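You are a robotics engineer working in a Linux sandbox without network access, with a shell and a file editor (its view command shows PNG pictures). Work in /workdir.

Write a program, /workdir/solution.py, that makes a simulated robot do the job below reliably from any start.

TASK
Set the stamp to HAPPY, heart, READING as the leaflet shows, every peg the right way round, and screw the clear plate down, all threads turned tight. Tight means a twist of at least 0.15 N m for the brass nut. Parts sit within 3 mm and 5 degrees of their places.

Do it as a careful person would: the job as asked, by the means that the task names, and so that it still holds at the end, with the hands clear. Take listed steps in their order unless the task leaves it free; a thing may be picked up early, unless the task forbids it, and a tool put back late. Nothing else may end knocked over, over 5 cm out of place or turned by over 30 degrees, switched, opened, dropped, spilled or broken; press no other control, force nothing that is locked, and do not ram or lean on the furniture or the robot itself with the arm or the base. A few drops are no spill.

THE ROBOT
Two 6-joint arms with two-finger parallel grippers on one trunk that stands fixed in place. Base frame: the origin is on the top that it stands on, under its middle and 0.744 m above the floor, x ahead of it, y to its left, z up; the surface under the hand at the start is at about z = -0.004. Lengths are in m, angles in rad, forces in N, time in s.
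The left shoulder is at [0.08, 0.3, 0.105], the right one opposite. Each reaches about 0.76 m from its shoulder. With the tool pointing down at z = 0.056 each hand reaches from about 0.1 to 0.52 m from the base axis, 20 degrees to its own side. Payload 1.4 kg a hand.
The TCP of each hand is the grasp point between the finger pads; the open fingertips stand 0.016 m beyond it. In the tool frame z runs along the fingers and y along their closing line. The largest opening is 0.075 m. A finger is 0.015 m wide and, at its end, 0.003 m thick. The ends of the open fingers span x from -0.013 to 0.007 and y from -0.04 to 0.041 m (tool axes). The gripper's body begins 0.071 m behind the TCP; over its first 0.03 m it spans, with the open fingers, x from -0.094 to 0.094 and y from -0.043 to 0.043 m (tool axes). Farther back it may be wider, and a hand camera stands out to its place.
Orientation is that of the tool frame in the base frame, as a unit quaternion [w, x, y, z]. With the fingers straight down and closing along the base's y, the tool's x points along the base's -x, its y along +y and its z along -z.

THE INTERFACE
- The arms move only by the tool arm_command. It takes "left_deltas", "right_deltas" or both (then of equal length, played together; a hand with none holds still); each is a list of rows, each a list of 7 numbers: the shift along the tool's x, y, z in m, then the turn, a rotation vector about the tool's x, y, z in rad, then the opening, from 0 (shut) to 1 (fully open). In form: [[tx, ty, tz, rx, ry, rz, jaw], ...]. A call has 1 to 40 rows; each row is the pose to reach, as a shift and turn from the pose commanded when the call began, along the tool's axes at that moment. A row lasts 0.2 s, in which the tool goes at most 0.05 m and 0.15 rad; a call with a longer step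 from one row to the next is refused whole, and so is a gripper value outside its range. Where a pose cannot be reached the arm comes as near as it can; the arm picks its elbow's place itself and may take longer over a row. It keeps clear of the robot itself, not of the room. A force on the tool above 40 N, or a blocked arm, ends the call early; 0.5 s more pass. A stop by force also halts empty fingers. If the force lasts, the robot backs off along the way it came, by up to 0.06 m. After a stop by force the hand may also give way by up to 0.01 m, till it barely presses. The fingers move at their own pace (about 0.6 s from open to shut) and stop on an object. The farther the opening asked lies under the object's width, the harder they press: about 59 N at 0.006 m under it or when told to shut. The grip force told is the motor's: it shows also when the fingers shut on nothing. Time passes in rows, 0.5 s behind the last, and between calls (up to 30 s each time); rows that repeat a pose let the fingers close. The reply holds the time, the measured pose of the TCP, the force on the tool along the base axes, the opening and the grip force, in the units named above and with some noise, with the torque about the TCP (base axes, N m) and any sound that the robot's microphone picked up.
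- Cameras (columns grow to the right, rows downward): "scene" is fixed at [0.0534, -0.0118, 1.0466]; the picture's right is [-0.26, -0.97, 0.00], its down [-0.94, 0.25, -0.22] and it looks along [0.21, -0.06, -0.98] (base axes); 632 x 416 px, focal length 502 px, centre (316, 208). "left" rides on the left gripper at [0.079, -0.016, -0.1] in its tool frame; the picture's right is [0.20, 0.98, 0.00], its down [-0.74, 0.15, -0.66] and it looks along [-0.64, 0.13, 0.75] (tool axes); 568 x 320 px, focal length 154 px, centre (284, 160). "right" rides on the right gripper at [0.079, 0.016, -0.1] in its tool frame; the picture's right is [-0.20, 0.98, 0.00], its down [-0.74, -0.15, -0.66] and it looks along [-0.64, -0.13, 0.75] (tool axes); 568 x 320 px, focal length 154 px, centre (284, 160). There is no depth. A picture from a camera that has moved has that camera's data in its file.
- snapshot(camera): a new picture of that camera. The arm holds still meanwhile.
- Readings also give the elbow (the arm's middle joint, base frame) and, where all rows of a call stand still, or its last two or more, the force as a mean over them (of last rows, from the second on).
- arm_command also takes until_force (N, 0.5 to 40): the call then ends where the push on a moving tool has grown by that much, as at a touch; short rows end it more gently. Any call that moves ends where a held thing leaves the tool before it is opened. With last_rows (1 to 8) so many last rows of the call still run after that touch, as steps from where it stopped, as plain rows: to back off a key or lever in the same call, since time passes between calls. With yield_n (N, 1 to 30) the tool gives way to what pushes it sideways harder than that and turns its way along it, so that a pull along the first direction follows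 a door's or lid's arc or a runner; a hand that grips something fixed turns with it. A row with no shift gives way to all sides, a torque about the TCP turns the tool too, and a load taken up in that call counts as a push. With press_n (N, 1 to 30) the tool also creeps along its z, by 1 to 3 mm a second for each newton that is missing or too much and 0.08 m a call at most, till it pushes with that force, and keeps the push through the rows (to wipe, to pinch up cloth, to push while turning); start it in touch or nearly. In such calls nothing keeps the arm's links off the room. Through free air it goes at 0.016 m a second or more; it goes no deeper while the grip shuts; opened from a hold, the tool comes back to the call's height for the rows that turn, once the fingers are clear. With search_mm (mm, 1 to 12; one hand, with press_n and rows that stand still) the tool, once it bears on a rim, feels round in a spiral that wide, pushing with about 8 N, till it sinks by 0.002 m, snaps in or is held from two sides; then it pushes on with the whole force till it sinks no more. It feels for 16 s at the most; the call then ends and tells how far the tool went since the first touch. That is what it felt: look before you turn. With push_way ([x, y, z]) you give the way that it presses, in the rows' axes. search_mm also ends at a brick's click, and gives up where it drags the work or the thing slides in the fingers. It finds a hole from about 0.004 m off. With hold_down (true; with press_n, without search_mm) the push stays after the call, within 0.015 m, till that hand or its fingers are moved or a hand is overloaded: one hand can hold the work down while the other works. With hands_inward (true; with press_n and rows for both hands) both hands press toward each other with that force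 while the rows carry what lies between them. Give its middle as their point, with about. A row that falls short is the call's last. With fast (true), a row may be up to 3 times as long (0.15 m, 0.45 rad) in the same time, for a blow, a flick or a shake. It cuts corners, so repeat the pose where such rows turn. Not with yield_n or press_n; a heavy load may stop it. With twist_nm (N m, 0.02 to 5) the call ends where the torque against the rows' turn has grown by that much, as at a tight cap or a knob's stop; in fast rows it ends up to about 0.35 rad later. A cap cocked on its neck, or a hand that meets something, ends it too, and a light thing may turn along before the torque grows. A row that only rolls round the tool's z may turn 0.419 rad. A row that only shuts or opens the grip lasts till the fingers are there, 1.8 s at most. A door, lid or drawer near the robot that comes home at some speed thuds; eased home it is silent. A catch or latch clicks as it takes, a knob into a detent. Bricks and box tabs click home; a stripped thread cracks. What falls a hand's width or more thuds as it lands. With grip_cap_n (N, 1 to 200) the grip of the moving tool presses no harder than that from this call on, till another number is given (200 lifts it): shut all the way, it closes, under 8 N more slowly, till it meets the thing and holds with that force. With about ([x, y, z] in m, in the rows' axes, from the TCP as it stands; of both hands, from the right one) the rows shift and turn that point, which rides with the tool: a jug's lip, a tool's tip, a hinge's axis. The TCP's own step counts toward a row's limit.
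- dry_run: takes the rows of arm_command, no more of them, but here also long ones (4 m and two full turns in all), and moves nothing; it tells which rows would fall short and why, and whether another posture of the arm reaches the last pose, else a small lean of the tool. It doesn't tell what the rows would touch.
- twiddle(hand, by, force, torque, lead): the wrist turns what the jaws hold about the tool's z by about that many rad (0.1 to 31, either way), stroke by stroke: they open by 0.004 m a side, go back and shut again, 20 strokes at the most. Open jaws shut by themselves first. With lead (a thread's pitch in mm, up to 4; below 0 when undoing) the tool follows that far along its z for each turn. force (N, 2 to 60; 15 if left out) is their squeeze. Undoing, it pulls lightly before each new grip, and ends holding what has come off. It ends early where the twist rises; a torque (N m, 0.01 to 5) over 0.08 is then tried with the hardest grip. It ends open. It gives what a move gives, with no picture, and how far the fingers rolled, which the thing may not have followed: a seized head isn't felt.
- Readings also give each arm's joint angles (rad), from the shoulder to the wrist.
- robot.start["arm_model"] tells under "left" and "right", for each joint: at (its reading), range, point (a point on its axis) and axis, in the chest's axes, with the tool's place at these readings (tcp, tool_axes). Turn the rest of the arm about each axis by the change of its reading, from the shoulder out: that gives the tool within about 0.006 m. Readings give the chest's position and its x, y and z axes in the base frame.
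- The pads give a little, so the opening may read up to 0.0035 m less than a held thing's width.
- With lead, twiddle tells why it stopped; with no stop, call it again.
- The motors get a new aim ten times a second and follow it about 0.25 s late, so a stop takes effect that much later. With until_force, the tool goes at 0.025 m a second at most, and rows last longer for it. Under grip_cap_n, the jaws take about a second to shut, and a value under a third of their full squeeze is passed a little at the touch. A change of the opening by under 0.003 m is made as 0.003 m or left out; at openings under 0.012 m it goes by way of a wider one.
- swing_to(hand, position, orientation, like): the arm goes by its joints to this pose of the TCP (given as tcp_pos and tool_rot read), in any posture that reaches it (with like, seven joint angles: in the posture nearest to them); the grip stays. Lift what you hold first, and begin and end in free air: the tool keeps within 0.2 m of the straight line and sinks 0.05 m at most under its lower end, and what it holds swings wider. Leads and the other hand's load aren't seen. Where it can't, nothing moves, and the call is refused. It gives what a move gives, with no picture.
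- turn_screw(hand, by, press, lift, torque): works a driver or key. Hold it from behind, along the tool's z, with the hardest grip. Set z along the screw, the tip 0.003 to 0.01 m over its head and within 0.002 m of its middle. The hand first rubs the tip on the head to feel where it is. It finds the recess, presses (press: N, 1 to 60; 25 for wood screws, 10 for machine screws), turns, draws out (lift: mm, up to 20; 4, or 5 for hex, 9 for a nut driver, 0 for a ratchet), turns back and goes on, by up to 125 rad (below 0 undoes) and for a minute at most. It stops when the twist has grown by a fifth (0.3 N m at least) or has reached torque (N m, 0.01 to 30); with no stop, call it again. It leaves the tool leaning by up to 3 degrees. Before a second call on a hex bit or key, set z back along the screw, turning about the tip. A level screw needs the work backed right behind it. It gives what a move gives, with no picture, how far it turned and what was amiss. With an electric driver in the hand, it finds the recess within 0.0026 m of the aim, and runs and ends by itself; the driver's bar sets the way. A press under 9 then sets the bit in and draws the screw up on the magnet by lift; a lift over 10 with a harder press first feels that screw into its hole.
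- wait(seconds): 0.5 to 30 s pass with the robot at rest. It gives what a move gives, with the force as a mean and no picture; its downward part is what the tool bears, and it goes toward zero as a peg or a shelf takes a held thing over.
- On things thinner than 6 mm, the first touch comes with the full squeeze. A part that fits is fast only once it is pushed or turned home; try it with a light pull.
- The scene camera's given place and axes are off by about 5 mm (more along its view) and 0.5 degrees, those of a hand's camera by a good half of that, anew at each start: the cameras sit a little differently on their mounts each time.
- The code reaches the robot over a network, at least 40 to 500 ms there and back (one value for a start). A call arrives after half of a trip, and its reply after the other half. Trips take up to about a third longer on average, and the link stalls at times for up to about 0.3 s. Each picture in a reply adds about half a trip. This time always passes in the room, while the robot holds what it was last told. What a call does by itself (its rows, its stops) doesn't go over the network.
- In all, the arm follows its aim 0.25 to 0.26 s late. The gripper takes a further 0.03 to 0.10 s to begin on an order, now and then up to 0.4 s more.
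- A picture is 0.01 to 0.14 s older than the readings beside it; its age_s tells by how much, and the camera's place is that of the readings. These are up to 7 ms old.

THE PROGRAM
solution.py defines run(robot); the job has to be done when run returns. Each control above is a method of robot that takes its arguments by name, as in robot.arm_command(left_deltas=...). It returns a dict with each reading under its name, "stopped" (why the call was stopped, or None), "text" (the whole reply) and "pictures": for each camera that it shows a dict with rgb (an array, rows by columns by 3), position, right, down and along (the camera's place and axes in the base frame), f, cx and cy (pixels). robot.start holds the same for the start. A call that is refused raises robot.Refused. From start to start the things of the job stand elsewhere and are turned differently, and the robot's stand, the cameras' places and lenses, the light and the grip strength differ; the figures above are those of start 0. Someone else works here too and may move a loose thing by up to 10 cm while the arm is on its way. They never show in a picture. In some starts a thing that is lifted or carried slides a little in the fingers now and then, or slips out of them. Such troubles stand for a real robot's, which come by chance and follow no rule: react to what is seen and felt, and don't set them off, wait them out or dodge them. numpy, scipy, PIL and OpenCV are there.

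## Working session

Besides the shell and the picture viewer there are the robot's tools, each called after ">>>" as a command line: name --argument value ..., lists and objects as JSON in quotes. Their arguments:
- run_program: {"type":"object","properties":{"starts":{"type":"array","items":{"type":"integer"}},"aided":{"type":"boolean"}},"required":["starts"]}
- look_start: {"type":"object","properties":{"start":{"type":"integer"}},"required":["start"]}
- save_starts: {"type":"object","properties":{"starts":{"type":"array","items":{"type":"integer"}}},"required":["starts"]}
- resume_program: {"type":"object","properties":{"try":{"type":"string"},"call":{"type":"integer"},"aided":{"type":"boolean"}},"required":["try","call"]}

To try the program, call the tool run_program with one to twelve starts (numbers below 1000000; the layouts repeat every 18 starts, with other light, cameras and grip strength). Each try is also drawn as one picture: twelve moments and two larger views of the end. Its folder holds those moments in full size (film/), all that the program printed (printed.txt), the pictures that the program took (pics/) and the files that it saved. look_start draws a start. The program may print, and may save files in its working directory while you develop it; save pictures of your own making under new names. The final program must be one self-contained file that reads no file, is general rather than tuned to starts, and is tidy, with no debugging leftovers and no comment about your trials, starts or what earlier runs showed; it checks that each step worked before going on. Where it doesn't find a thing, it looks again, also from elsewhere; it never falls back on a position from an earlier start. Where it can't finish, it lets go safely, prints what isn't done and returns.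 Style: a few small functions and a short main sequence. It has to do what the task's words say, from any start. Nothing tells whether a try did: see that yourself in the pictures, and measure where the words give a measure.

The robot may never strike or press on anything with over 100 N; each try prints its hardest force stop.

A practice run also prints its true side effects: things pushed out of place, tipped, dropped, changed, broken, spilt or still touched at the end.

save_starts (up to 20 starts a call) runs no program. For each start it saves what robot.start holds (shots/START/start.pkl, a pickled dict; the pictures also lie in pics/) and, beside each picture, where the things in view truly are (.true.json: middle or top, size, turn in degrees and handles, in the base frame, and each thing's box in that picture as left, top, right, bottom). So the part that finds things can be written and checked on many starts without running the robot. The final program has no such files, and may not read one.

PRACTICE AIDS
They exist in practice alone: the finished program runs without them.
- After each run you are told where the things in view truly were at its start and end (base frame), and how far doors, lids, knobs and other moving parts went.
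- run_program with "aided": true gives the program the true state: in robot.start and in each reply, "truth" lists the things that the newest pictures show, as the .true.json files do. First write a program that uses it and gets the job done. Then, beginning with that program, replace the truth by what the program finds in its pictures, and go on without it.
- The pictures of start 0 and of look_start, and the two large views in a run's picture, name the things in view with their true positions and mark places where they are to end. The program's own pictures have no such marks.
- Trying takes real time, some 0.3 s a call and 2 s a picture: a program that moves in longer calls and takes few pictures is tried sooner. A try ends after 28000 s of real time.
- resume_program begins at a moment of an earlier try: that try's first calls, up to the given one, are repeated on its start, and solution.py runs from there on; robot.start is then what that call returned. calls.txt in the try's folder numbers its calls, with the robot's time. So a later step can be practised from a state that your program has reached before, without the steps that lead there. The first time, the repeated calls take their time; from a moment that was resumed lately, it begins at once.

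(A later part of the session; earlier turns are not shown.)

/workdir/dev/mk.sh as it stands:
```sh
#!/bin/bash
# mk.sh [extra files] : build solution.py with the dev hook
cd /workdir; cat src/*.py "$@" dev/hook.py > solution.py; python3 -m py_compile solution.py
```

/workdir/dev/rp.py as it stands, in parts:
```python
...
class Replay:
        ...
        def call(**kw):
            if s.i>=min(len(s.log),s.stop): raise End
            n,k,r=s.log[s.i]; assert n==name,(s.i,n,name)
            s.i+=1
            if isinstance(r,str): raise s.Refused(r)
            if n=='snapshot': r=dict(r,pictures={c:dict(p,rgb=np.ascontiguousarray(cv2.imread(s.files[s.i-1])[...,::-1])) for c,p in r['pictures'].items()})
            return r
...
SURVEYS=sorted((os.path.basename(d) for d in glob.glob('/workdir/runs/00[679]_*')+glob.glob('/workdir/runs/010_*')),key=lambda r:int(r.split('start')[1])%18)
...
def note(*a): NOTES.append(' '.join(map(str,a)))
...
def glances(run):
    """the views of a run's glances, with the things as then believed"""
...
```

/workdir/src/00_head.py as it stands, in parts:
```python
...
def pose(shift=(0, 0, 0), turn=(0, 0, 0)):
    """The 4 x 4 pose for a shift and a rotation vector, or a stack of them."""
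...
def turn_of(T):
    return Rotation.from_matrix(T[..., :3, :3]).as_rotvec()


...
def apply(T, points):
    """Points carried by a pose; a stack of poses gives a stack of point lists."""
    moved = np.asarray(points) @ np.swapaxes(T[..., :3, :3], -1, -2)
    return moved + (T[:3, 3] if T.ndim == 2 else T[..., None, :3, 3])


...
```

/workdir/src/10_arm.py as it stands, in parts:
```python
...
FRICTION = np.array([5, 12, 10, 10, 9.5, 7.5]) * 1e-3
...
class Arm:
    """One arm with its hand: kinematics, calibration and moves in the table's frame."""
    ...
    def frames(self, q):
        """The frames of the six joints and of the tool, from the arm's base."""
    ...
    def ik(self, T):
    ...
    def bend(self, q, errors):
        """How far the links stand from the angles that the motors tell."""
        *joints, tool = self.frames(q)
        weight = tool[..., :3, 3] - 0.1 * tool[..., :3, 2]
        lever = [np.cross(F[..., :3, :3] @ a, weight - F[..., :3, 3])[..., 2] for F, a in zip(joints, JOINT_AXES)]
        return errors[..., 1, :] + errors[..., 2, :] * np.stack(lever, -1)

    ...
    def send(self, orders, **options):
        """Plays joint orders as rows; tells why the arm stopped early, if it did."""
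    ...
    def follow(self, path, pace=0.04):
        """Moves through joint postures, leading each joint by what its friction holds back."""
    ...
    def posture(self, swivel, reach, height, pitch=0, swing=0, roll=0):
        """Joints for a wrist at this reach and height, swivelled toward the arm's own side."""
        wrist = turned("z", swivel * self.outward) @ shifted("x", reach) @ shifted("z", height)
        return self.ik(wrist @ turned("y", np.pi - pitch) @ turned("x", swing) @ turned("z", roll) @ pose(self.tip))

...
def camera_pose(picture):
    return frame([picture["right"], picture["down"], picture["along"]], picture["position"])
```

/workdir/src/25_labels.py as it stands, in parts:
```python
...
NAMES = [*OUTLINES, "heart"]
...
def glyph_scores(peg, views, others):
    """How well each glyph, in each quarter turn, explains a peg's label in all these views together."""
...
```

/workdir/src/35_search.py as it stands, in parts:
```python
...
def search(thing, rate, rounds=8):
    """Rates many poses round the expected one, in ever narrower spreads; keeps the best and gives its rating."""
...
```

```bash
cd /workdir && cat dev/rp.py dev/ed.py dev/env.py dev/g.py dev/n.sh dev/re.sh dev/c8.py dev/par.sh; ls runs cache
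```

```text
# offline replay helpers: exec after the solution source
import pickle,glob,json,sys,time,os,types
np.set_printoptions(precision=4, suppress=True, linewidth=200)
class End(BaseException): pass
class Replay:
    class Refused(Exception): pass
    def __init__(s,run):
        s.dir=glob.glob(f'/workdir/runs/{run}')[0]
        s.start,s.log,s.keep=pickle.load(open(s.dir+'/log.pkl','rb')); s.i=0; s.stop=10**9
        files=sorted(glob.glob(s.dir+'/pics/*.png'),key=lambda f:int(os.path.basename(f).split('_')[0]))
        s.files={}; k=3
        for i,(n,kw,r) in enumerate(s.log):
            if n=='snapshot': s.files[i]=files[k]; k+=1
    def __getattr__(s,name):
        def call(**kw):
            if s.i>=min(len(s.log),s.stop): raise End
            n,k,r=s.log[s.i]; assert n==name,(s.i,n,name)
            s.i+=1
            if isinstance(r,str): raise s.Refused(r)
            if n=='snapshot': r=dict(r,pictures={c:dict(p,rgb=np.ascontiguousarray(cv2.imread(s.files[s.i-1])[...,::-1])) for c,p in r['pictures'].items()})
            return r
        return call
def all_views(run,count=10**9):
    """arms and views of a run, without running the program's logic"""
    R=Replay(run); arms={s:Arm(R,s) for s in ('left','right')}; V=[]
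    while R.i<len(R.log) and len(V)<count:
        n,kw,r=R.log[R.i]
        side=kw.get('hand') or kw.get('camera') or ('left' if 'left_deltas' in kw else 'right' if 'right_deltas' in kw else None)
        if side not in arms or n=='dry_run' or isinstance(r,str): R.i+=1
        elif n=='snapshot': V.append(arms[side].look()); V[-1].call=R.i
        else: arms[side].call(n)
    return R,list(arms.values()),V
def truth(layout):
    T = {}
    for s in (layout % 18, layout % 18 + 18):
        for f in glob.glob(f'/workdir/shots/{s}/pics/*.true.json'):
            for t in json.load(open(f))['things']:
                if not any(n == t['name'] and np.linalg.norm(np.array(c) - t['centre']) < 0.004 for n, c in T): T[(t['name'], tuple(t['centre']))] = t
    return list(T.values())
def tile(ims, cols):
    ims = list(ims)
    while len(ims) % cols: ims.append(ims[0] * 0)
    return np.vstack([np.hstack(ims[i:i + cols]) for i in range(0, len(ims), cols)])
def save(name, im):
    im = np.clip(im, 0, 255).astype(np.uint8)
    cv2.imwrite(f'/workdir/v/{name}.png', im[..., ::-1] if im.ndim == 3 else im)
def crop(v,at=None,half=(60,45),s=4,things=(),text='',pts=()):
    c=np.round(v.project(at)) if at is not None and len(at)==3 else np.array(at if at is not None else (284,110))
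    o=c-half; M=np.array([[s,0,-s*o[0]],[0,s,-s*o[1]]],float)
    im=cv2.warpAffine(v.rgb,M,(int(2*half[0]*s),int(2*half[1]*s)),flags=cv2.INTER_CUBIC)
    for t in things:
        P=t.place(t.shape.edges[:,:3]); P=P[v.sees(P,things)]
        for u in (v.project(P)-o)*s: cv2.circle(im,tuple(np.int32(np.clip(u,-99,9999).round())),1,(0,255,255),-1)
    for p in pts: cv2.circle(im,tuple(np.int32(np.clip((v.project(p)-o)*s,-99,9999).round())),2,(255,0,255),-1)
    cv2.putText(im,text or str(getattr(v,'call','')),(2,12),0,0.45,(255,255,0),1)
    return im
SURVEYS=sorted((os.path.basename(d) for d in glob.glob('/workdir/runs/00[679]_*')+glob.glob('/workdir/runs/010_*')),key=lambda r:int(r.split('start')[1])%18)
def surveyed(run):
    R,arms,V=all_views(run,54); f=f'/workdir/cache/{run}.pkl'
    if not os.path.exists(f):
        fx,pegs=calibrate(V,grid([.1,.55],[-.65,.65],0)); area=work_area(*fx[1:])
        pickle.dump((area,[a.errors for a in arms],[v.slop for v in V],[[(t.T,t.size,t.name) for t in g] for g in (fx,pegs)],
                     [[{k:x for k,x in vars(l).items() if k!='view'} for l in v.labels] for v in V]),open(f,'wb'))
    area,E,S,(fx,pg),L=pickle.load(open(f,'rb'))
    for a,e in zip(arms,E): a.errors=e
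    for v,s,l in zip(V,S,L): v.slop=s; v.place(); v.__dict__['labels']=[SimpleNamespace(view=v,**d) for d in l]
    return arms,V,area,[Thing(s,T,k) for s,(T,k,n) in zip((HOLDER,*RACKS),fx[:1]+sorted([(T@turned("z",np.pi*(T[1,0]>0)),k,n) for T,k,n in fx[1:]],key=lambda f:-f[0][1,3]))],[Thing(PEG,T,fx[0][1],n) for T,k,n in pg]
def standing(run):
    arms,V,area,fx,lp=surveyed(run); k=fx[0].size; f=f'/workdir/cache/{run}_pegs.pkl'
    if not os.path.exists(f):
        E=EdgeMap(V,area.min(0),area.max(0)); P=[]
        for s,T in sorted((c for lv in (0,MAT_TOP) for c in E.find(PEG,k,shifted('z',(lv+PEG_LENGTH)*k),30,0.5)),key=lambda c:-c[0]):
            if s>0.55 and all(gap(T,p.T)[0]>0.015 for p in P): P.append(Thing(PEG,T,k))
        for p in P:
            p.expect(p.T,[0.003,0.003,0.003,0.01,0.01,0.2]); refine(p,best_views(p,V),fx+P)
        pickle.dump([p.T for p in P],open(f,'wb'))
    return arms,V,area,fx,[Thing(PEG,T,k) for T in pickle.load(open(f,'rb'))]
def named(run,P,fx):
    """true names and headings of found standing pegs (None where not known)"""
    L=int(run.split('start')[1]); out=[None]*len(P)
    T=[t for t in truth(L) if 'peg' in t['name']]; C=np.array([t['centre'][:2] for t in T]); X=np.array([p.T[:2,3] for p in P])
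    for side in (0,1):
        mine=np.flatnonzero((X[:,1]>fx[0].T[1,3])==side)
        d=max((c-x for c in C for x in X[mine] if norm(c-x)<0.03),key=lambda d:np.exp(-(cdist(X[mine]+d,C).min(1)/0.006)**2).sum())
        for i in mine:
            e=norm(C-X[i]-d,axis=1)
            if e.min()<0.013: t=T[e.argmin()]; out[i]=('heart' if 'heart' in t['name'] else t['name'].split()[1].upper(),t)
    return out
def mosaic(V,level,x=(0.05,0.7),y=(-0.75,0.75),cell=0.001,things=()):
    P=np.dstack([*np.meshgrid(np.arange(x[1],x[0],-cell),np.arange(y[1],y[0],-cell),indexing='ij')]); sh=P.shape[:2]
    P=np.c_[P.reshape(-1,2),[level]*(sh[0]*sh[1])]; S=0;W=1e-9
    for v in V:
        u=v.project(P).reshape(*sh,2); w=(sample(np.uint8(v.clear),u)/norm(P-v.T[:3,3],axis=1).reshape(sh)**8)[...,None]
        S=S+w*sample(v.rgb,u); W=W+w
    im=np.uint8(S/W)
    for t in things:
        for p in t.place(t.shape.edges[:,:3]): cv2.circle(im,(int((y[1]-p[1])/cell),int((x[1]-p[0])/cell)),1,(0,255,255),-1)
    return im
NOTES=[]
def note(*a): NOTES.append(' '.join(map(str,a)))
def tabled(run,fresh=False):
    arms,V,area,fx,lp=surveyed(run); tb=Table(arms); tb.area=area; tb.things=fx; f=f'/workdir/cache/{run}_map.pkl'; tb.size=fx[0].size
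    SH=[HOLDER,*RACKS,LEAFLET,PEG,PLATE,NUT]
    if fresh or not os.path.exists(f):
        tb.map(V); pickle.dump([dict(vars(t),shape=SH.index(t.shape)) for t in tb.things],open(f,'wb'))
    tb.things=[]
    for d in pickle.load(open(f,'rb')): t=Thing(SH[d.pop('shape')],d['T']); vars(t).update(d); tb.things.append(t)
    return tb,V
def glances(run):
    """the views of a run's glances, with the things as then believed"""
    R,arms,V=all_views(run); out={}; SH={s.name:s for s in (HOLDER,LEAFLET,PEG,PLATE,NUT)}
    for v in V:
        if v.call in R.keep['views']:
            v.T,v.tool,th,h=R.keep['views'][v.call]; v.things=[Thing(SH.get(s) or RACKS[i-1],T,k,n) for i,(s,T,k,n) in enumerate(th)]
            v.held=None if h is None else v.things[h]; out[v.call]=v
    return out
import glob
def sub(prefix,old,new,count=1):
    p=glob.glob(f'/workdir/src/{prefix}*')[0]; s=open(p).read(); assert old in s,(prefix,old); open(p,'w').write(s.replace(old,new) if count==0 else s.replace(old,new,count))
def span(prefix,start,end,new):
    p=glob.glob(f'/workdir/src/{prefix}*')[0]; s=open(p).read(); a=s.index(start); b=s.index(end,a+1) if end else len(s); open(p,'w').write(s[:a]+new+s[b:])
import os; os.environ['OMP_NUM_THREADS']=os.environ['OPENBLAS_NUM_THREADS']='1'
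import glob
for _f in sorted(glob.glob('/workdir/src/*.py'))+['/workdir/dev/rp.py']: exec(compile(open(_f).read(),_f,'exec'))
from env import *
# g.py run first last [halfwidth halfheight scale z overlay]
G=glances(sys.argv[1]+'*'); a=[float(x) for x in sys.argv[2:]]; a+=[0,0,36,36,4,25,1][len(a):]
ims=[crop(v,apply(v.tool,[0,0,a[5]*MM]),(a[2],a[3]),a[4],v.things if a[6] else ()) for c,v in G.items() if a[0]<=c<=a[1]]
save('a',tile(ims,min(len(ims),int(1500//ims[0].shape[1]))))
#!/bin/bash
cat /workdir/runs/$1*/notes.txt | sed 's/  */ /g; s/\[ /[/g; s/ \]/]/g; s/\. / /g; s/\.\]/]/g; s/ [0-9]*s\]/]/'
#!/bin/bash
# replay solution.py against a recorded run
mkdir -p /tmp/re; cd /tmp/re; OMP_NUM_THREADS=1 python3 - $1 <<'PY'
import sys
exec(compile(open('/workdir/solution.py').read(),'/workdir/solution.py','exec')); _n=note,NOTES
exec(open('/workdir/dev/rp.py').read()); note,NOTES=_n
try: run(Replay(sys.argv[1]))
except End: print('END')
PY
from env import *
for run in SURVEYS[int(sys.argv[1])::2]:
    t0=time.time(); NOTES.clear(); tb,V=tabled(run); L=int(run.split('start')[1])%18; out=''
    def bring(t,goals):
        global out
        out+=' '+t.name[:2]+':'
        for i in range(4):
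            try: arm,g,T,last=next_move(tb,t,goals)
            except Trouble: out+='X'; t.T=goals[0] if len(goals) else t.T; return
            out+=arm.side[0]+NOTES[-1].split()[-2].replace('-0.0','').replace('.0','').lstrip('0')
            for X,pts in (t.T,hand_points(0.03)),(T,np.vstack([hand_points(0.03),apply(inv(g),t.hull)])):
                q=arm.joints_for(shifted('z',HOVER)@X@g); n=len(NOTES); route(arm,q,pts,tb.relief(t)); arm.goal=q
                if len(NOTES)>n: out+=f'!{float(NOTES[-1].split()[-1])*1000:.0f}'
            t.T=T
            if last: return
    for a in tb.arms: a.goal=a.parked
    for p in tb.all(PEG):
        if not p.upright: bring(p,[])
    P=tb.all(PEG)
    for n,x,y in SOCKETS:
        p=next(p for p in P if p.name==n); P.remove(p); bring(p,tb.seats(x,y,22,1+(n in SAME_UPSIDE_DOWN)))
    bring(tb.all(PLATE)[0],tb.seats(0,0,52,2))
    for p,x in zip(tb.all(NUT),STUDS): bring(p,tb.seats(x,0,58,24))
    print(L,out,round(time.time()-t0))
#!/bin/bash
cd /workdir/dev; (python3 $1 0 $2 $3 > /tmp/a0 2>&1 & python3 $1 1 $2 $3 > /tmp/a1 2>&1; wait); cat /tmp/a0 /tmp/a1 | sed 's/np.float64//g' | sort -n -s -k1,1
cache:
006_start0.pkl
006_start0_map.pkl
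006_start0_pegs.pkl
006_start6.pkl
006_start6_map.pkl
006_start6_pegs.pkl
006_start7.pkl
006_start7_map.pkl
006_start7_pegs.pkl
006_start8.pkl
006_start8_map.pkl
006_start8_pegs.pkl
007_start12.pkl
007_start12_map.pkl
007_start12_pegs.pkl
009_start19.pkl
009_start19_map.pkl
009_start19_pegs.pkl
009_start20.pkl
009_start20_map.pkl
009_start20_pegs.pkl
009_start21.pkl
009_start21_map.pkl
009_start21_pegs.pkl
009_start22.pkl
009_start22_map.pkl
009_start22_pegs.pkl
009_start23.pkl
009_start23_map.pkl
009_start23_pegs.pkl
009_start27.pkl
009_start27_map.pkl
009_start27_pegs.pkl
009_start28.pkl
009_start28_map.pkl
009_start28_pegs.pkl
009_start29.pkl
009_start29_map.pkl
009_start29_pegs.pkl
009_start31.pkl
009_start31_map.pkl
009_start31_pegs.pkl
009_start32.pkl
009_start32_map.pkl
009_start32_pegs.pkl
009_start34.pkl
009_start34_map.pkl
009_start34_pegs.pkl
009_start35.pkl
009_start35_map.pkl
009_start35_pegs.pkl
010_start33.pkl
010_start33_map.pkl
010_start33_pegs.pkl
glyphs.pkl
tex.pkl

runs:
006_start0
006_start6
006_start7
006_start8
007_start12
008_start2
009_start19
009_start20
009_start21
009_start22
009_start23
009_start27
009_start28
009_start29
009_start31
009_start32
009_start34
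009_start35
010_start33
011_start12
012_start12
013_start12
```

View /workdir/start0/pics/000_scene.png

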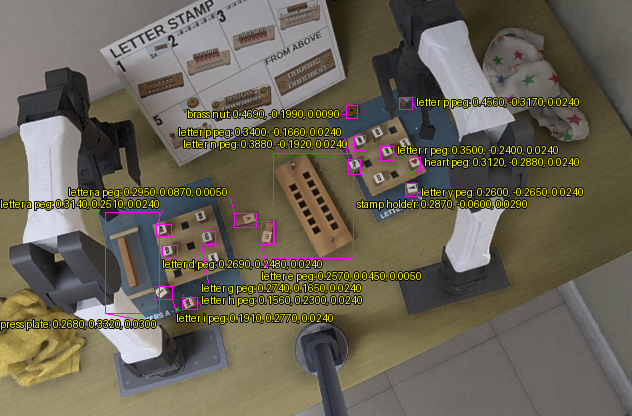

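```bash
cd /workdir && dev/n.sh 013 | grep -v DRY | sed -n 1,90p | cut -c1-150; tail -1 runs/013_start12/notes.txt; tail -3 runs/013_start12/calls.txt | cut -c1-200
```

```text
[124] rejected peg 0.47 [0.4057 0.2774 0.0434]
[124] rejected plate 0.48 [0.3973 0.5907 0.0556]
[124] rejected nut 0.62 [0.1552 -0.4618 0.0525]
[124] rejected peg 0.59 [0.2025 -0.4174 0.011]
[132] plan H left cost 0.01 tilt 0.0 True
[134] miss [-0.6 1.2 -2.3 -2.3 10.4 2.1] slop [0.7 0.3 0.6 0.1 5.4 2.2]
[134] see H 0.42 [-0.3 -0.1 -0]
[136] miss [1 -0.6 1.9 0.3 0.4 -2.2] slop [0.4 0.3 0.7 -1.2 5 1]
[136] see H 0.45 [0 -0 -0]
[138] miss [-0.2 -0.5 1.6 0.5 1.1 -1.1] slop [0.6 0.1 0.5 -0.8 5.6 0.8]
[138] see H 0.5 [-0.1 -0.1 -0]
[139] grip 0.0156 0.016325563978733755 36.6
[143] miss [-2.4 -0.2 -0.2 -4.5 12.5 -2.2] slop [0.1 0.1 -0.2 -4.3 1.5 -0.5]
[143] held [0.99, 0.97] [-0.8 0.4 -0] [0 0 -0] 0.0156
[143] see holder 0.79 [-0 -0 0]
[145] miss [0.9 0.4 0.1 4.1 -5 -3] slop [0.4 -0 0.5 -1.6 3.6 -1.9]
[145] held [1.0, 0.97] [-0.1 -0 -0] [-0 0 -1] 0.0156
[145] see holder 0.78 [0 0 -0]
[147] miss [1.3 -0.5 -0.2 1.4 -4.5 0] slop [0.4 0.1 0.4 -2.1 1.6 0.1]
[147] held [1.0, 0.97] [-0 -0 0] [-0 0 -0] 0.0156
[149] miss [0.5 -0.8 0.6 -7.2 -1.2 0.1] slop [0.5 0.1 0.4 -0.9 0.9 0.5]
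[149] held [1.0, 0.97] [0 -0 -0] [0 1 -0] 0.0156
[149] see holder 0.77 [-0 0 -0]
[149] PECK H 0 [-0.6 1] -5.4 [0.4 0.1 0] [-0.8, -1.2, 0.7]
[153] miss [-0.5 0.7 -0.4 -9.8 0.2 2] slop [0.3 0.3 -0.5 -6.6 -1.5 1.3]
[153] see H 0.53 [0.1 -0.2 0]
[153] plan A left cost 0.0 tilt 0.0 True
[155] miss [-1.2 0.5 3.8 1.5 -4.9 -2.6] slop [-1 0.4 1.1 0.5 -3.8 1.1]
[155] see A 0.55 [0.2 0.2 0]
[157] miss [0 0.5 -1.5 3.5 -3.8 -2.2] slop [-0.8 0.4 1 2.4 -4 1.4]
[157] see A 0.52 [0.1 -0.2 0]
[159] miss [0.6 -0.3 -1 -1.7 7.2 0.8] slop [-0.6 0.3 1.2 3.1 -4.1 2]
[159] see A 0.54 [0 -0 0]
[160] grip 0.0155 0.016325563965664567 35.7
[164] miss [-1.4 -1.4 -1.2 -0.2 7.8 3.5] slop [-0.4 -0.3 0.2 -0.2 -2 1.1]
[164] held [0.89, 0.89] [-1.6 0.3 -0] [1 1 -1] 0.0155
[164] see holder 0.78 [-0 0 0]
[166] miss [0.9 0.4 -0.7 4.7 0.4 1.2] slop [0.1 -0.5 0.1 0.9 -0.5 0.5]
[166] held [0.9, 0.88] [0.1 0.1 -0] [1 1 -2] 0.0155
[166] see holder 0.76 [-0 0 0]
[168] miss [0.9 0.6 0.3 0.1 -5 -0.5] slop [0.1 -0.2 0.1 1.4 -1.5 -0.5]
[168] held [0.89, 0.87] [0 -0 0] [-0 1 0] 0.0155
[170] miss [0.7 0.3 1.8 -3.6 -5.2 -0.7] slop [0.6 -0.1 0.3 0.6 0 0.7]
[170] held [0.91, 0.88] [-0 -0 -0] [1 0 -2] 0.0155
[170] see holder 0.77 [-0 -0 0]
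[170] PECK A 0 [1 0.2] -4.2 [-0.2 -0.3 0.1] [0.1, 1.0, 1.1]
[174] miss [-0.4 -0.1 1.1 -3.2 -3.1 1.9] slop [1 -0.4 -0.3 -1.7 -2.3 1.6]
[174] see A 0.64 [0.4 -0 0]
[174] plan P right cost 0.5 tilt 0.0 True
[179] miss [-1.5 -1 1.6 -6.2 5.1 4.9] slop [-0 0.4 0.1 -1.2 -1.2 1.5]
[179] see P 0.56 [-0.1 -0 -0]
[181] miss [0.7 1.2 -2.1 2.5 -4.8 -1.3] slop [-0.5 0.4 0.1 -2 -1.5 0.3]
[181] see P 0.51 [-0.2 0.1 0]
[183] miss [-0.4 -0.2 -0.7 -0.8 -1.7 0.8] slop [-0.3 0.5 0.1 -3 -1.2 2.6]
[183] see P 0.44 [0.2 -0.1 0]
[184] grip 0.0156 0.01632556397160186 35.4
[187] miss [-1.1 0.2 3.6 7.6 -0.6 6.3] slop [0.6 0.2 0.2 0.3 1.6 2.7]
[187] held [1.0, 0.97] [-0.1 0.1 -0] [-0 0 -1] 0.0156
[187] see holder 0.82 [-0.1 -0 -0]
[189] miss [-1.1 -0 -2.3 -5.4 5.7 -2.1] slop [0.3 -0.2 -0.1 0.1 2.4 1.7]
[189] held [0.99, 0.96] [0 -0 0] [0 0 -1] 0.0156
[189] see holder 0.79 [-0 -0 -0]
[191] miss [-0.7 -0.8 -5.2 -8.3 1.7 5.8] slop [0.1 -0 -0.6 0 1 4.2]
[191] held [0.99, 0.97] [0.1 0 -0] [0 1 -1] 0.0156
[193] miss [0.7 -1 3.3 -0.6 -0.6 -5.9] slop [-0.1 0.1 -0.3 0.5 2 2.2]
[193] held [1.0, 0.97] [-0 -0 0] [0 1 -0] 0.0156
[193] see holder 0.8 [0 0 -0]
[193] PECK P 0 [0.8 -0.9] -2.6 [-0 -0.1 -0.3] [1.6, 2.8, 0.7]
[195] miss [1.3 0.8 4.6 5.6 -3.9 1.7] slop [0.2 -0.1 -0.4 1.3 1.2 3.7]
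[195] held [0.99, 0.97] [-0 -0 0] [0 1 -0] 0.0156
[195] see holder 0.79 [-0 0 -0]
[195] PECK P 1 [1.3 1.1] -1.3 [0.3 -0.2 0.1] [1.5, 0.9, 0.6]
[197] miss [0.4 -0.4 2.1 1.3 -1.7 -2.9] slop [0.2 -0 -0.5 1.2 0.9 2.3]
[197] held [1.0, 0.97] [-0 -0 -0] [0 0 -1] 0.0156
[197] see holder 0.78 [0 0 -0]
[197] PECK P 2 [0.5 -0.3] -3.8 [0.1 -0.1 -0.1] [0.8, 2.5, 0.4]
[201] miss [0.7 0.5 3.5 13.1 -7.2 -2.2] slop [0.9 -0.5 -0.2 3.9 -0 1.4]
[201] see P 0.53 [0.2 0.3 -0]
[201] plan P right cost 0.88 tilt 15.0 True
[204] miss [-0.5 0.3 -0.7 -0.2 0.2 -2] slop [0.7 0 -0.6 4.7 -4.7 1.5]
[204] see P 0.51 [0.1 0.1 0]
[206] miss [1 0.4 0.8 2 -3.5 1.1] slop [0.9 -0 -0.7 4.3 -3 1.8]
[206] see P 0.42 [-0.3 0.1 0]
[208] miss [0.4 -0.2 -0.1 -2 -1.4 3.1] slop [0.8 0.5 -0.7 3.5 -4.2 2]
[208] see P 0.54 [0.3 -0.1 0]
[209] grip 0.0156 0.016325563975159756 35.4
[213] miss [-0.6 1.5 2.5 2.6 -0.1 9.1] slop [0.2 0.2 -0.3 0 1 4.6]
[213] held [0.93, 0.92] [-1.3 -0.3 -0] [0 -0 -0] 0.0156
[213] see holder 0.82 [0 -0 -0.1]
[215] miss [1.2 -3.2 -4.2 -7.8 0.4 -5.7] slop [0.4 -0.4 -0.8 0.4 -0.1 2.1]
[385 640s] cpu 76
383 636.3 s snapshot
384 640.5 s arm_command
385 640.7 s snapshot
```

```bash
cd /workdir && cat > dev/x2.py <<'EOF'
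def run(robot):
    a=Arm(robot,'left'); rng=np.random.default_rng(1)
    for P in (a.posture(-0.5,0.36,0.15,0,0,0.6),):
        a.follow([P])
        for name,amps in [('lead',None),('1row 2.2-.6 x14',np.linspace(2.2,.6,14)*(-1)**np.arange(14)),('2row 1.6-.6 x10',np.repeat(np.linspace(1.6,.6,10)*(-1)**np.arange(10),2)[:19]),('1row 3-1 x18',np.linspace(3,1,18)*(-1)**np.arange(18))]:
            E=[];X=[]
            for i in range(8):
                q=P+rng.normal(size=6)*0.006
                if amps is None: a.follow([q])
                else: a.send([q+k*FRICTION*[1,1,-1,1,1,1] for k in amps]+[q]); a.goal=q
                E.append(a.motors-q); X.append((a.frames(a.motors)[-1]-a.frames(q)[-1])[:3,3])
            print(name,(np.mean(E,0)*1e3).round(1),(np.std(E,0)*1e3).round(1),(np.std(X,0)*1e3).round(2))
        # step response of the play
        a.send([P]); m=a.motors
        for k in [0.5,1,1.5,2,3,2,1.5,1,0.5,0,-1,-2,-3,0]:
            a.send([P+k*FRICTION]); note(k,((a.motors-P)/FRICTION).round(2))
        a.call('wait',seconds=5); note('w',((a.motors-P)/FRICTION).round(2))
EOF
dev/mk.sh dev/x2.py
```

```text
(no output)
```

>>> run_program --starts '[12,3]'

```text
start 12: the program ran to its end; ended at 130 s after 50 calls; force stops 0; side effects: none; picture: runs/014_start12/film.png
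truly, at the start (base frame, m): stamp holder middle [0.292, 0.098, 0.026], turned -6.0 degrees; letter a peg middle [0.46, 0.318, 0.021], turned -110.0 degrees; letter a peg middle [0.448, 0.283, 0.021], turned -110.0 degrees; letter d peg middle [0.422, 0.332, 0.021], turned -110.0 degrees; letter e peg middle [0.409, 0.297, 0.021], turned -110.0 degrees; letter g peg middle [0.396, 0.262, 0.021], turned -110.0 degrees; letter h peg middle [0.325, 0.367, 0.021], turned 2.0 degrees; letter i peg middle [0.313, 0.29, 0.021], turned -130.0 degrees; letter n peg middle [0.396, -0.104, 0.021], turned -161.0 degrees; letter p peg middle [0.315, -0.23, 0.021], turned -116.0 degrees; letter p peg middle [0.297, -0.112, 0.021], turned -101.0 degrees; letter r peg middle [0.29, -0.149, 0.021], turned -101.0 degrees; letter y peg middle [0.25, -0.141, 0.021], turned -101.0 degrees; heart peg middle [0.182, -0.141, 0.021], turned -151.0 degrees; press plate middle [0.464, 0.46, 0.013], turned 161.0 degrees; brass nut middle [0.331, -0.338, 0.002], turned 4.0 degrees
truly, at the end (base frame, m): stamp holder middle [0.292, 0.098, 0.026], turned -6.0 degrees; letter a peg middle [0.46, 0.318, 0.021], turned -110.0 degrees; letter a peg middle [0.448, 0.283, 0.021], turned -110.0 degrees; letter d peg middle [0.422, 0.332, 0.021], turned -110.0 degrees; letter e peg middle [0.409, 0.297, 0.021], turned -110.0 degrees; letter g peg middle [0.396, 0.262, 0.021], turned -110.0 degrees; letter h peg middle [0.325, 0.367, 0.021], turned 2.0 degrees; letter i peg middle [0.313, 0.29, 0.021], turned -130.0 degrees; letter n peg middle [0.396, -0.104, 0.021], turned -161.0 degrees; letter p peg middle [0.315, -0.23, 0.021], turned -116.0 degrees; letter p peg middle [0.297, -0.112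, 0.021], turned -101.0 degrees; letter r peg middle [0.29, -0.149, 0.021], turned -101.0 degrees; letter y peg middle [0.25, -0.141, 0.021], turned -101.0 degrees; heart peg middle [0.182, -0.141, 0.021], turned -151.0 degrees; press plate middle [0.464, 0.46, 0.013], turned 161.0 degrees; brass nut middle [0.331, -0.338, 0.002], turned 4.0 degrees
lead [ 1.8  1.4  3.5 -1.8 -1.   1.8] [1.7 1.6 3.6 3.2 2.5 3.1] [0.68 0.55 0.97]
1row 2.2-.6 x14 [0.1 2.8 1.4 1.  0.9 0.3] [0.6 1.7 1.5 2.1 1.7 1.8] [0.55 0.42 0.61]
2row 1.6-.6 x10 [-0.4  3.2  1.1 -0.2  0.4 -0.4] [0.9 1.4 1.8 1.6 1.3 1.8] [0.32 0.4  0.28]
1row 3-1 x18 [ 1.2  4.   0.4 -0.6  1.6 -0.8] [1.3 2.7 3.  2.8 1.5 1.6] [0.47 0.34 0.21]

start 3: the program ran to its end; ended at 130 s after 50 calls; force stops 0; side effects: none; picture: runs/014_start3/film.png
truly, at the start (base frame, m): stamp holder middle [0.373, -0.073, 0.023], turned -44.0 degrees; letter a peg middle [0.35, 0.234, 0.019], turned -86.0 degrees; letter a peg middle [0.352, 0.196, 0.019], turned -86.0 degrees; letter d peg middle [0.308, 0.231, 0.019], turned -86.0 degrees; letter e peg middle [0.311, 0.193, 0.019], turned -86.0 degrees; letter g peg middle [0.313, 0.155, 0.019], turned -86.0 degrees; letter h peg middle [0.238, 0.222, 0.019], turned -88.0 degrees; letter i peg middle [0.162, 0.203, 0.001], turned 66.0 degrees; letter n peg middle [0.361, -0.256, 0.019], turned -98.0 degrees; letter p peg middle [0.371, -0.39, 0.019], turned -145.0 degrees; letter p peg middle [0.32, -0.251, 0.019], turned -98.0 degrees; letter r peg middle [0.315, -0.288, 0.019], turned -98.0 degrees; letter y peg middle [0.274, -0.283, 0.019], turned -98.0 degrees; heart peg middle [0.228, -0.285, 0.019], turned -91.0 degrees; press plate middle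 [0.291, 0.354, 0.017], turned -23.0 degrees; brass nut middle [0.231, -0.395, 0.005], turned 158.0 degrees
truly, at the end (base frame, m): stamp holder middle [0.373, -0.073, 0.023], turned -44.0 degrees; letter a peg middle [0.35, 0.234, 0.019], turned -86.0 degrees; letter a peg middle [0.352, 0.196, 0.019], turned -86.0 degrees; letter d peg middle [0.308, 0.231, 0.019], turned -86.0 degrees; letter e peg middle [0.311, 0.193, 0.019], turned -86.0 degrees; letter g peg middle [0.313, 0.155, 0.019], turned -86.0 degrees; letter h peg middle [0.238, 0.222, 0.019], turned -88.0 degrees; letter i peg middle [0.162, 0.203, 0.001], turned 66.0 degrees; letter n peg middle [0.361, -0.256, 0.019], turned -98.0 degrees; letter p peg middle [0.371, -0.39, 0.019], turned -145.0 degrees; letter p peg middle [0.32, -0.251, 0.019], turned -98.0 degrees; letter r peg middle [0.315, -0.288, 0.019], turned -98.0 degrees; letter y peg middle [0.274, -0.283, 0.019], turned -98.0 degrees; heart peg middle [0.228, -0.285, 0.019], turned -91.0 degrees; press plate middle [0.291, 0.354, 0.017], turned -23.0 degrees; brass nut middle [0.231, -0.395, 0.005], turned 158.0 degrees
lead [-1.3  6.3 -3.6  1.2  0.2 -2.7] [1.7 2.6 1.4 3.1 3.3 2.3] [0.72 0.75 0.71]
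1row 2.2-.6 x14 [ 0.1  2.   1.8 -0.9 -0.2  0.5] [1.3 2.  1.7 1.7 0.9 2.1] [0.39 0.34 0.6 ]
2row 1.6-.6 x10 [-0.3  4.1 -1.4  1.2 -0.3 -0.3] [1.5 1.3 1.7 1.9 1.6 2.1] [0.42 0.42 0.49]
1row 3-1 x18 [-0.2  1.8  3.1 -2.5  0.4 -1.1] [1.4 2.3 3.  2.4 1.9 2.9] [0.33 0.17 0.55]
```

```bash
cd /workdir && dev/n.sh 014
```

```text
[36] 0.5 [-0.26 0.56 0.45 0.28 -0.08 0.56]
[37] 1 [-0.03 0.49 0.62 0.8 0.31 0.36]
[38] 1.5 [0.18 0.55 0.75 0.82 0.51 0.27]
[39] 2 [1.04 1.13 1.23 1.47 1.03 0.5]
[40] 3 [2.4 2.12 1.74 2.46 2.07 2.42]
[41] 2 [1.96 2.01 2.06 2.26 1.87 2.27]
[42] 1.5 [1.76 2.11 1.87 2.32 1.67 2.12]
[43] 1 [1.32 2.13 1.17 2.18 1.53 1.45]
[44] 0.5 [1.53 2.19 0.98 1.69 1.57 1.58]
[45] 0 [1.15 1.49 0.95 1.12 1.03 1.53]
[46] -1 [-0.4 0.3 -0.83 0.06 -0.4 -0.26]
[47] -2 [-1.39 -0.53 -1.29 -0.92 -1.14 -1.36]
[48] -3 [-2.75 -1.61 -2.36 -1.99 -2.1 -2.8]
[49] 0 [-1.45 -1.15 -0.92 -0.32 -0.52 -1.18]
[50] w [-1.61 -1.28 -0.63 -0.66 -0.72 -1.28]
[50] cpu 0
[36] 0.5 [-0.52 0.05 0.13 0.01 -0.01 0.62]
[37] 1 [-0.08 0.12 0.12 -0.05 0.2 0.69]
[38] 1.5 [0.13 0.88 0.51 0.66 0.51 0.83]
[39] 2 [1.15 1.13 1.49 0.63 1.27 0.94]
[40] 3 [2.2 2.01 2.57 1.38 2.3 2.67]
[41] 2 [1.73 2.04 2.38 1.71 2.1 2.35]
[42] 1.5 [2.11 2.12 1.98 1.8 1.9 2.22]
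[43] 1 [1.38 2.04 1.49 1.55 1.56 1.49]
[44] 0.5 [1.49 1.78 1.63 1.14 1.8 1.56]
[45] 0 [0.48 1.54 0.85 0.75 0.86 0.49]
[46] -1 [-0.85 0.53 -0.04 -0.2 -0.23 -0.79]
[47] -2 [-1.41 -0.42 -1.12 -1.22 -1.14 -1.14]
[48] -3 [-2.13 -1.52 -2.23 -2.02 -1.87 -2.03]
[49] 0 [-1.12 -0.55 -2.13 -0.43 -0.48 -0.96]
[50] w [-1.11 -0.44 -1.85 -0.44 -0.5 -0.95]
[50] cpu 0
```

```bash
cd /workdir && cat > dev/d1.py <<'EOF'
from env import *
# friction per joint from survey moves
for run in [r for r in SURVEYS if r[:3]!='006'][:9]+['013_start12']:
    R=Replay(run); arms={s:Arm(R,s) for s in ('left','right')}; D={s:[] for s in arms}; last={}
    for i,(n,kw,r) in enumerate(R.log[:124]):
        side=kw.get('hand') or kw.get('camera') or ('left' if 'left_deltas' in kw else 'right'); a=arms[side]
        if n=='swing_to':
            w,*xyz=kw['orientation']; a.order=a.ik(inv(a.base)@pose(kw['position'],Rotation.from_quat([*xyz,w]).as_rotvec()))
        elif n=='arm_command':
            rows=np.array(kw[side+'_deltas']); Q=np.vstack([a.order,a.ik(a.frames(a.order)[-1]@pose(rows[:,:3],rows[:,3:6]))]); a.order=Q[-1]; last[side]=Q[-1]-Q[0]
        elif n=='snapshot':
            m=a.ik(inv(a.base)@camera_pose(r['pictures'][side])@inv(a.mount))
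            e=np.zeros((5,6)); e[2]=1
            D[side].append((a.order-m,last[side],a.bend(m,e)))
    for s in D:
        E,L,B=np.transpose(D[s],(1,0,2)); F=[];S=[];G=[]
        for j in range(6):
            ok=abs(L[:,j])>0.05; A=np.c_[np.sign(L[ok,j]),np.ones(ok.sum())]; c=np.linalg.lstsq(A,E[ok,j],rcond=None)[0]; F.append(c[0]); G.append(c[1]); S.append(np.std(E[ok,j]-A@c))
        print(run[4:],s[0],(np.array(F)*1e3).round(1),(np.array(G)*1e3).round(1),(np.array(S)*1e3).round(1))
EOF
cd dev && python3 d1.py
```

```text
start19 l [ 4.  11.7 10.7 12.5  8.7  6.4] [-0.8  0.8 -2.7  0.  -0.4 -0.9] [1.7 4.  5.8 2.5 2.5 2.5]
start19 r [ 4.4 12.2 10.   8.9 10.1  5.9] [ 0.   1.  -2.4  0.6  0.1 -0.2] [1.6 3.7 4.3 3.1 2.8 2.6]
start20 l [ 3.1 13.  11.  10.1  9.4  6.9] [ 0.2 -1.6  1.2 -1.   0.5 -0. ] [4.5 8.1 9.5 6.3 2.3 4.6]
start20 r [ 5.4 10.8  9.9 12.3  8.2 10.3] [ 1.3  1.5 -2.4  0.7  0.2 -0.4] [4.9 5.3 8.1 4.6 3.2 5.8]
start21 l [ 3.5 11.4  9.9 11.8  7.9  7.3] [ 1.5  0.2 -1.2  0.7  1.5  1.2] [2.2 3.9 6.  5.  2.8 3.5]
start21 r [ 4.3 10.2  8.  11.5 11.7  7.6] [ 0.   0.9 -3.2  1.1  0.  -0.5] [2.5 3.7 4.4 4.1 1.7 3.8]
start22 l [ 5.7 13.2  6.9 10.2  9.3  6.6] [ 0.3  1.2 -1.9 -0.5 -0.7  0.2] [4.  6.2 8.2 4.5 3.  4.3]
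start22 r [ 4.  10.3  8.2 11.3  8.   6.8] [ 0.8  0.9 -2.2  0.8 -0.6  0.5] [3.9 5.5 8.  5.5 2.3 3.8]
start23 l [ 5.4 11.2  9.8 12.6 10.   7.4] [ 0.4  1.  -2.9 -0.6 -0.9  0.6] [ 4.   6.7 10.4  6.2  2.1  3.6]
start23 r [ 1.7 11.9  9.3  9.6  7.9  8.1] [-0.5 -1.   2.3 -4.8  0.4 -0.8] [6.  4.6 6.6 5.8 2.8 6.3]
start27 l [ 5.6 14.  12.8  9.2 11.5  7.6] [-0.   1.7 -5.1  2.1 -0.5  0.1] [3.  6.  6.8 5.4 3.  3.3]
start27 r [ 3.9 12.  10.3  8.9  9.   6.7] [-1.  -0.5 -1.1 -0.3 -1.6  0.1] [3.2 3.5 4.4 3.3 2.3 2.8]
start28 l [ 3.9 12.4  9.5  9.5  7.8  7.3] [ 0.1  1.4 -4.5  1.6 -0.3  0.8] [2.9 3.3 5.5 5.  2.7 2.8]
start28 r [ 3.9 12.7 10.9  9.   9.6  8.5] [-0.8  0.5 -2.9  0.7  0.1 -0.5] [2.7 5.3 7.9 5.5 2.8 3.4]
start29 l [ 4.5 11.5 10.5  9.6 10.2  7.6] [-0.9  0.7 -0.1 -1.  -1.   0.5] [2.7 4.9 5.4 3.8 2.4 3.3]
start29 r [ 3.8 13.1  9.6 10.7  8.4  9.3] [-2.2  2.6 -2.9 -0.5 -1.6 -1.2] [3.3 4.7 6.8 6.5 2.6 4.4]
start12 l [ 5.2 12.  10.3  8.8  8.8  8. ] [ 0.5  0.  -0.3 -0.8 -0.5  0.2] [3.2 4.8 5.5 4.4 2.5 3. ]
start12 r [ 3.4 11.9  9.4 11.4  9.5  6.3] [ 0.   2.1 -3.5 -0.1  1.1  0. ] [2.8 3.5 6.  3.9 2.4 3. ]
start12 l [ 3.4 12.9 10.7  8.8  9.7  8. ] [ 0.5  0.  -1.2 -0.8  0.5 -0.3] [2.2 5.4 8.1 5.1 2.2 3.6]
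start12 r [ 3.2 12.2  9.5 12.1 10.8  5.9] [ 0.2 -0.1 -2.2  1.5  0.9  0.8] [2.4 3.5 5.7 4.7 2.1 3.7]
```

```bash
cd /workdir && cat > dev/x2.py <<'EOF'
def run(robot):
    rng=np.random.default_rng(1)
    def send(a,part):
        D = inv(a.frames(a.order)[-1]) @ a.frames(np.array(part))[-1]; a.order=a.goal=part[-1]
        a.call("arm_command", **{a.side + "_deltas": np.c_[D[:, :3, 3], turn_of(D), [1] * len(D)].tolist()})
    alt=lambda hi,lo,n,r:np.repeat(np.linspace(hi,lo,n)*(-1)**np.arange(n),r)
    for side in 'left','right':
        a=Arm(robot,side); P=a.posture(-0.3,0.36 if side=='left' else 0.42,0.15,0,0,0.6)
        a.follow([P])
        for name,amps,sg in [('2r 1.6-.6 x9',alt(1.6,.6,9,2),[1,1,-1,1,1,1]),('2r 1.6-.6 x19',alt(1.6,.6,19,2),[1,1,-1,1,1,1]),('2r 1.3-.4 x9',alt(1.3,.4,9,2),[1,1,-1,1,1,1]),('2r 1.6-.6 x9 +',alt(1.6,.6,9,2),[1,1,1,1,1,1]),('1r 2-.5 x19',alt(2,.5,19,1),[1,1,-1,1,1,1]),('1r 2-.5 x19 b',alt(2,.5,19,1),[1.5,1,-1,-1,1,1]),('1r 2.6-.5 x39',alt(2.6,.5,39,1),[1,1,-1,1,1,1])]:
            X=[]
            for i in range(10):
                q=P+rng.normal(size=6)*0.008
                send(a,[q+k*FRICTION*sg for k in amps]+[q])
                X.append(apply(a.frames(a.motors)[-1],[0,0,.04])-apply(a.frames(q)[-1],[0,0,.04]))
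            print(name,(np.mean(X,0)*1e3).round(1),(np.std(X,0)*1e3).round(2))
EOF
dev/mk.sh dev/x2.py
```

```text
(no output)
```

>>> run_program --starts '[3]'

```text
start 3: the program ran to its end; ended at 795 s after 144 calls; force stops 0; side effects: none; picture: runs/015_start3/film.png
truly, at the start (base frame, m): stamp holder middle [0.373, -0.073, 0.023], turned -44.0 degrees; letter a peg middle [0.35, 0.234, 0.019], turned -86.0 degrees; letter a peg middle [0.352, 0.196, 0.019], turned -86.0 degrees; letter d peg middle [0.308, 0.231, 0.019], turned -86.0 degrees; letter e peg middle [0.311, 0.193, 0.019], turned -86.0 degrees; letter g peg middle [0.313, 0.155, 0.019], turned -86.0 degrees; letter h peg middle [0.238, 0.222, 0.019], turned -88.0 degrees; letter i peg middle [0.162, 0.203, 0.001], turned 66.0 degrees; letter n peg middle [0.361, -0.256, 0.019], turned -98.0 degrees; letter p peg middle [0.371, -0.39, 0.019], turned -145.0 degrees; letter p peg middle [0.32, -0.251, 0.019], turned -98.0 degrees; letter r peg middle [0.315, -0.288, 0.019], turned -98.0 degrees; letter y peg middle [0.274, -0.283, 0.019], turned -98.0 degrees; heart peg middle [0.228, -0.285, 0.019], turned -91.0 degrees; press plate middle [0.291, 0.354, 0.017], turned -23.0 degrees; brass nut middle [0.231, -0.395, 0.005], turned 158.0 degrees
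truly, at the end (base frame, m): stamp holder middle [0.373, -0.073, 0.023], turned -44.0 degrees; letter a peg middle [0.35, 0.234, 0.019], turned -86.0 degrees; letter a peg middle [0.352, 0.196, 0.019], turned -86.0 degrees; letter d peg middle [0.308, 0.231, 0.019], turned -86.0 degrees; letter e peg middle [0.311, 0.193, 0.019], turned -86.0 degrees; letter g peg middle [0.313, 0.155, 0.019], turned -86.0 degrees; letter h peg middle [0.238, 0.222, 0.019], turned -88.0 degrees; letter i peg middle [0.162, 0.203, 0.001], turned 66.0 degrees; letter n peg middle [0.361, -0.256, 0.019], turned -98.0 degrees; letter p peg middle [0.371, -0.39, 0.019], turned -145.0 degrees; letter p peg middle [0.32, -0.251, 0.019], turned -98.0 degrees; letter r peg middle [0.315, -0.288, 0.019], turned -98.0 degrees; letter y peg middle [0.274, -0.283, 0.019], turned -98.0 degrees; heart peg middle [0.228, -0.285, 0.019], turned -91.0 degrees; press plate middle [0.291, 0.354, 0.017], turned -23.0 degrees; brass nut middle [0.434, -0.237, 0.005], turned -106.0 degrees
2r 1.6-.6 x9 [-0.6 -0.1 -1. ] [0.61 0.5  0.88]
2r 1.6-.6 x19 [-0.8  0.2 -0.6] [0.45 0.37 0.59]
2r 1.3-.4 x9 [-0.9  0.2 -1.3] [0.49 0.23 1.08]
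2r 1.6-.6 x9 + [-1.3  0.6 -1. ] [0.81 0.46 0.38]
1r 2-.5 x19 [-1.3  0.2 -0.6] [0.47 0.24 0.29]
1r 2-.5 x19 b [-0.6  0.4 -1. ] [0.58 0.52 0.44]
1r 2.6-.5 x39 [-1.1  0.4 -0.9] [0.38 0.23 0.5 ]
2r 1.6-.6 x9 [-0.6 -0.3 -1.4] [0.6  0.56 1.2 ]
2r 1.6-.6 x19 [-0.5  0.6 -0.8] [0.58 0.51 0.78]
2r 1.3-.4 x9 [-1.2  0.7 -0.8] [0.37 0.63 0.93]
2r 1.6-.6 x9 + [-1.5  0.1 -1.7] [1.03 0.45 1.23]
1r 2-.5 x19 [-1.   0.1 -0.9] [0.48 0.66 1.04]
1r 2-.5 x19 b [-0.3  0.5 -1. ] [0.74 0.35 0.61]
1r 2.6-.5 x39 [-1.3  0.3 -1.4] [0.7  0.31 0.7 ]
```

```bash
cd /workdir && cat > dev/d2.py <<'EOF'
from env import *
import re,collections
C=collections.Counter()
for d in glob.glob('/workdir/runs/*'):
    R=Replay(os.path.basename(d))
    for n,kw,r in R.log:
        if n=='dry_run' or isinstance(r,str): continue
        for l in r['text'].split('\n'):
            if not re.match(r'(left|right|chest|clock)',l): C[n+': '+re.sub(r'-?[\d.]+','#',l)[:260]]+=1
for k,v in C.most_common(14): print(v,k)
print(list(r))
G=glances('013*')
for c,v in G.items():
    if v.held is None and c-4 in G and G[c-4].held:
        p=v.things[G[c-4].things.index(G[c-4].held)]; s=glyph_scores(p,[v],v.things); i=NAMES.index(p.name); o=s.copy(); o[i]=0
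        print(c,p.name,s[i].round(2),o.max().round(2))
EOF
cd dev && python3 d2.py; grep DRY ../runs/013*/notes.txt | head -2 | cut -c1-500
```

```text
1284 snapshot: taken
['stopped', 'text', 'taken', 'truth', 'pictures']
153 H [3.33 0.48 2.44 0.48] 2.78
174 A [3.7  0.14 1.96 0.1 ] 2.34
201 P [3.22 0.24 0.57 0.2 ] 1.23
223 P [3.61 0.32 0.58 0.24] 1.21
264 Y [ 2.53 -0.    1.08  0.3 ] 1.79
292 heart [3.63 0.7  0.88 0.92] 1.85
315 R [3.17 0.14 2.2  0.19] 2.89
339 E [-0.   -0.    0.11 -0.  ] 0.04
[125 186s] DRY 0 0 0 6 [0.1407 0.2968 0.0161] left hand would fall short: row 2, 3, 4, 5, 6 (row 2: the arm would meet the robot's body; short by 0.01 m and 0.0 rad; no clear posture reaches the last pose from here)
[126 186s] DRY 0 0.8 0 6 [0.1533 0.328  0.0156] left hand would fall short: row 5, 6 (row 5: the arm would meet the robot's body; short by 0.004 m and 0.0 rad; no clear posture reaches the last pose from here; it does with the tool turned by [-0.367, 0.384, 0.0] rad about the base axes)
```

```bash
cd /workdir && cat > dev/d2.py <<'EOF'
from env import *
import re,collections
C=collections.Counter()
for d in glob.glob('/workdir/runs/*'):
    R=Replay(os.path.basename(d))
    for n,kw,r in R.log:
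        if n in('dry_run','snapshot') or isinstance(r,str): continue
        for k,v in r.items():
            if k!='text': C[n+' '+k+(': '+re.sub(r'-?[\d.]+','#',v)[:200] if isinstance(v,str) else '')]+=1
for k,v in C.items():
    if ':' in k or not re.search('left_|right_|chest',k): print(v,k)
G=glances('013*'); print([(c,v.held and v.held.name) for c,v in G.items() if 255<c<268])
EOF
cd dev && python3 d2.py
```

```text
47 swing_to stopped
47 swing_to clock
47 swing_to pictures
1952 arm_command stopped
1952 arm_command clock
1138 arm_command left joints allow a turn about the tool's z of
1952 arm_command pictures
814 arm_command right joints allow a turn about the tool's z of
2 wait stopped
2 wait clock
2 wait pictures
3 swing_to truth
206 arm_command truth
[(256, 'Y'), (258, 'Y'), (260, 'Y'), (264, None), (267, None)]
```

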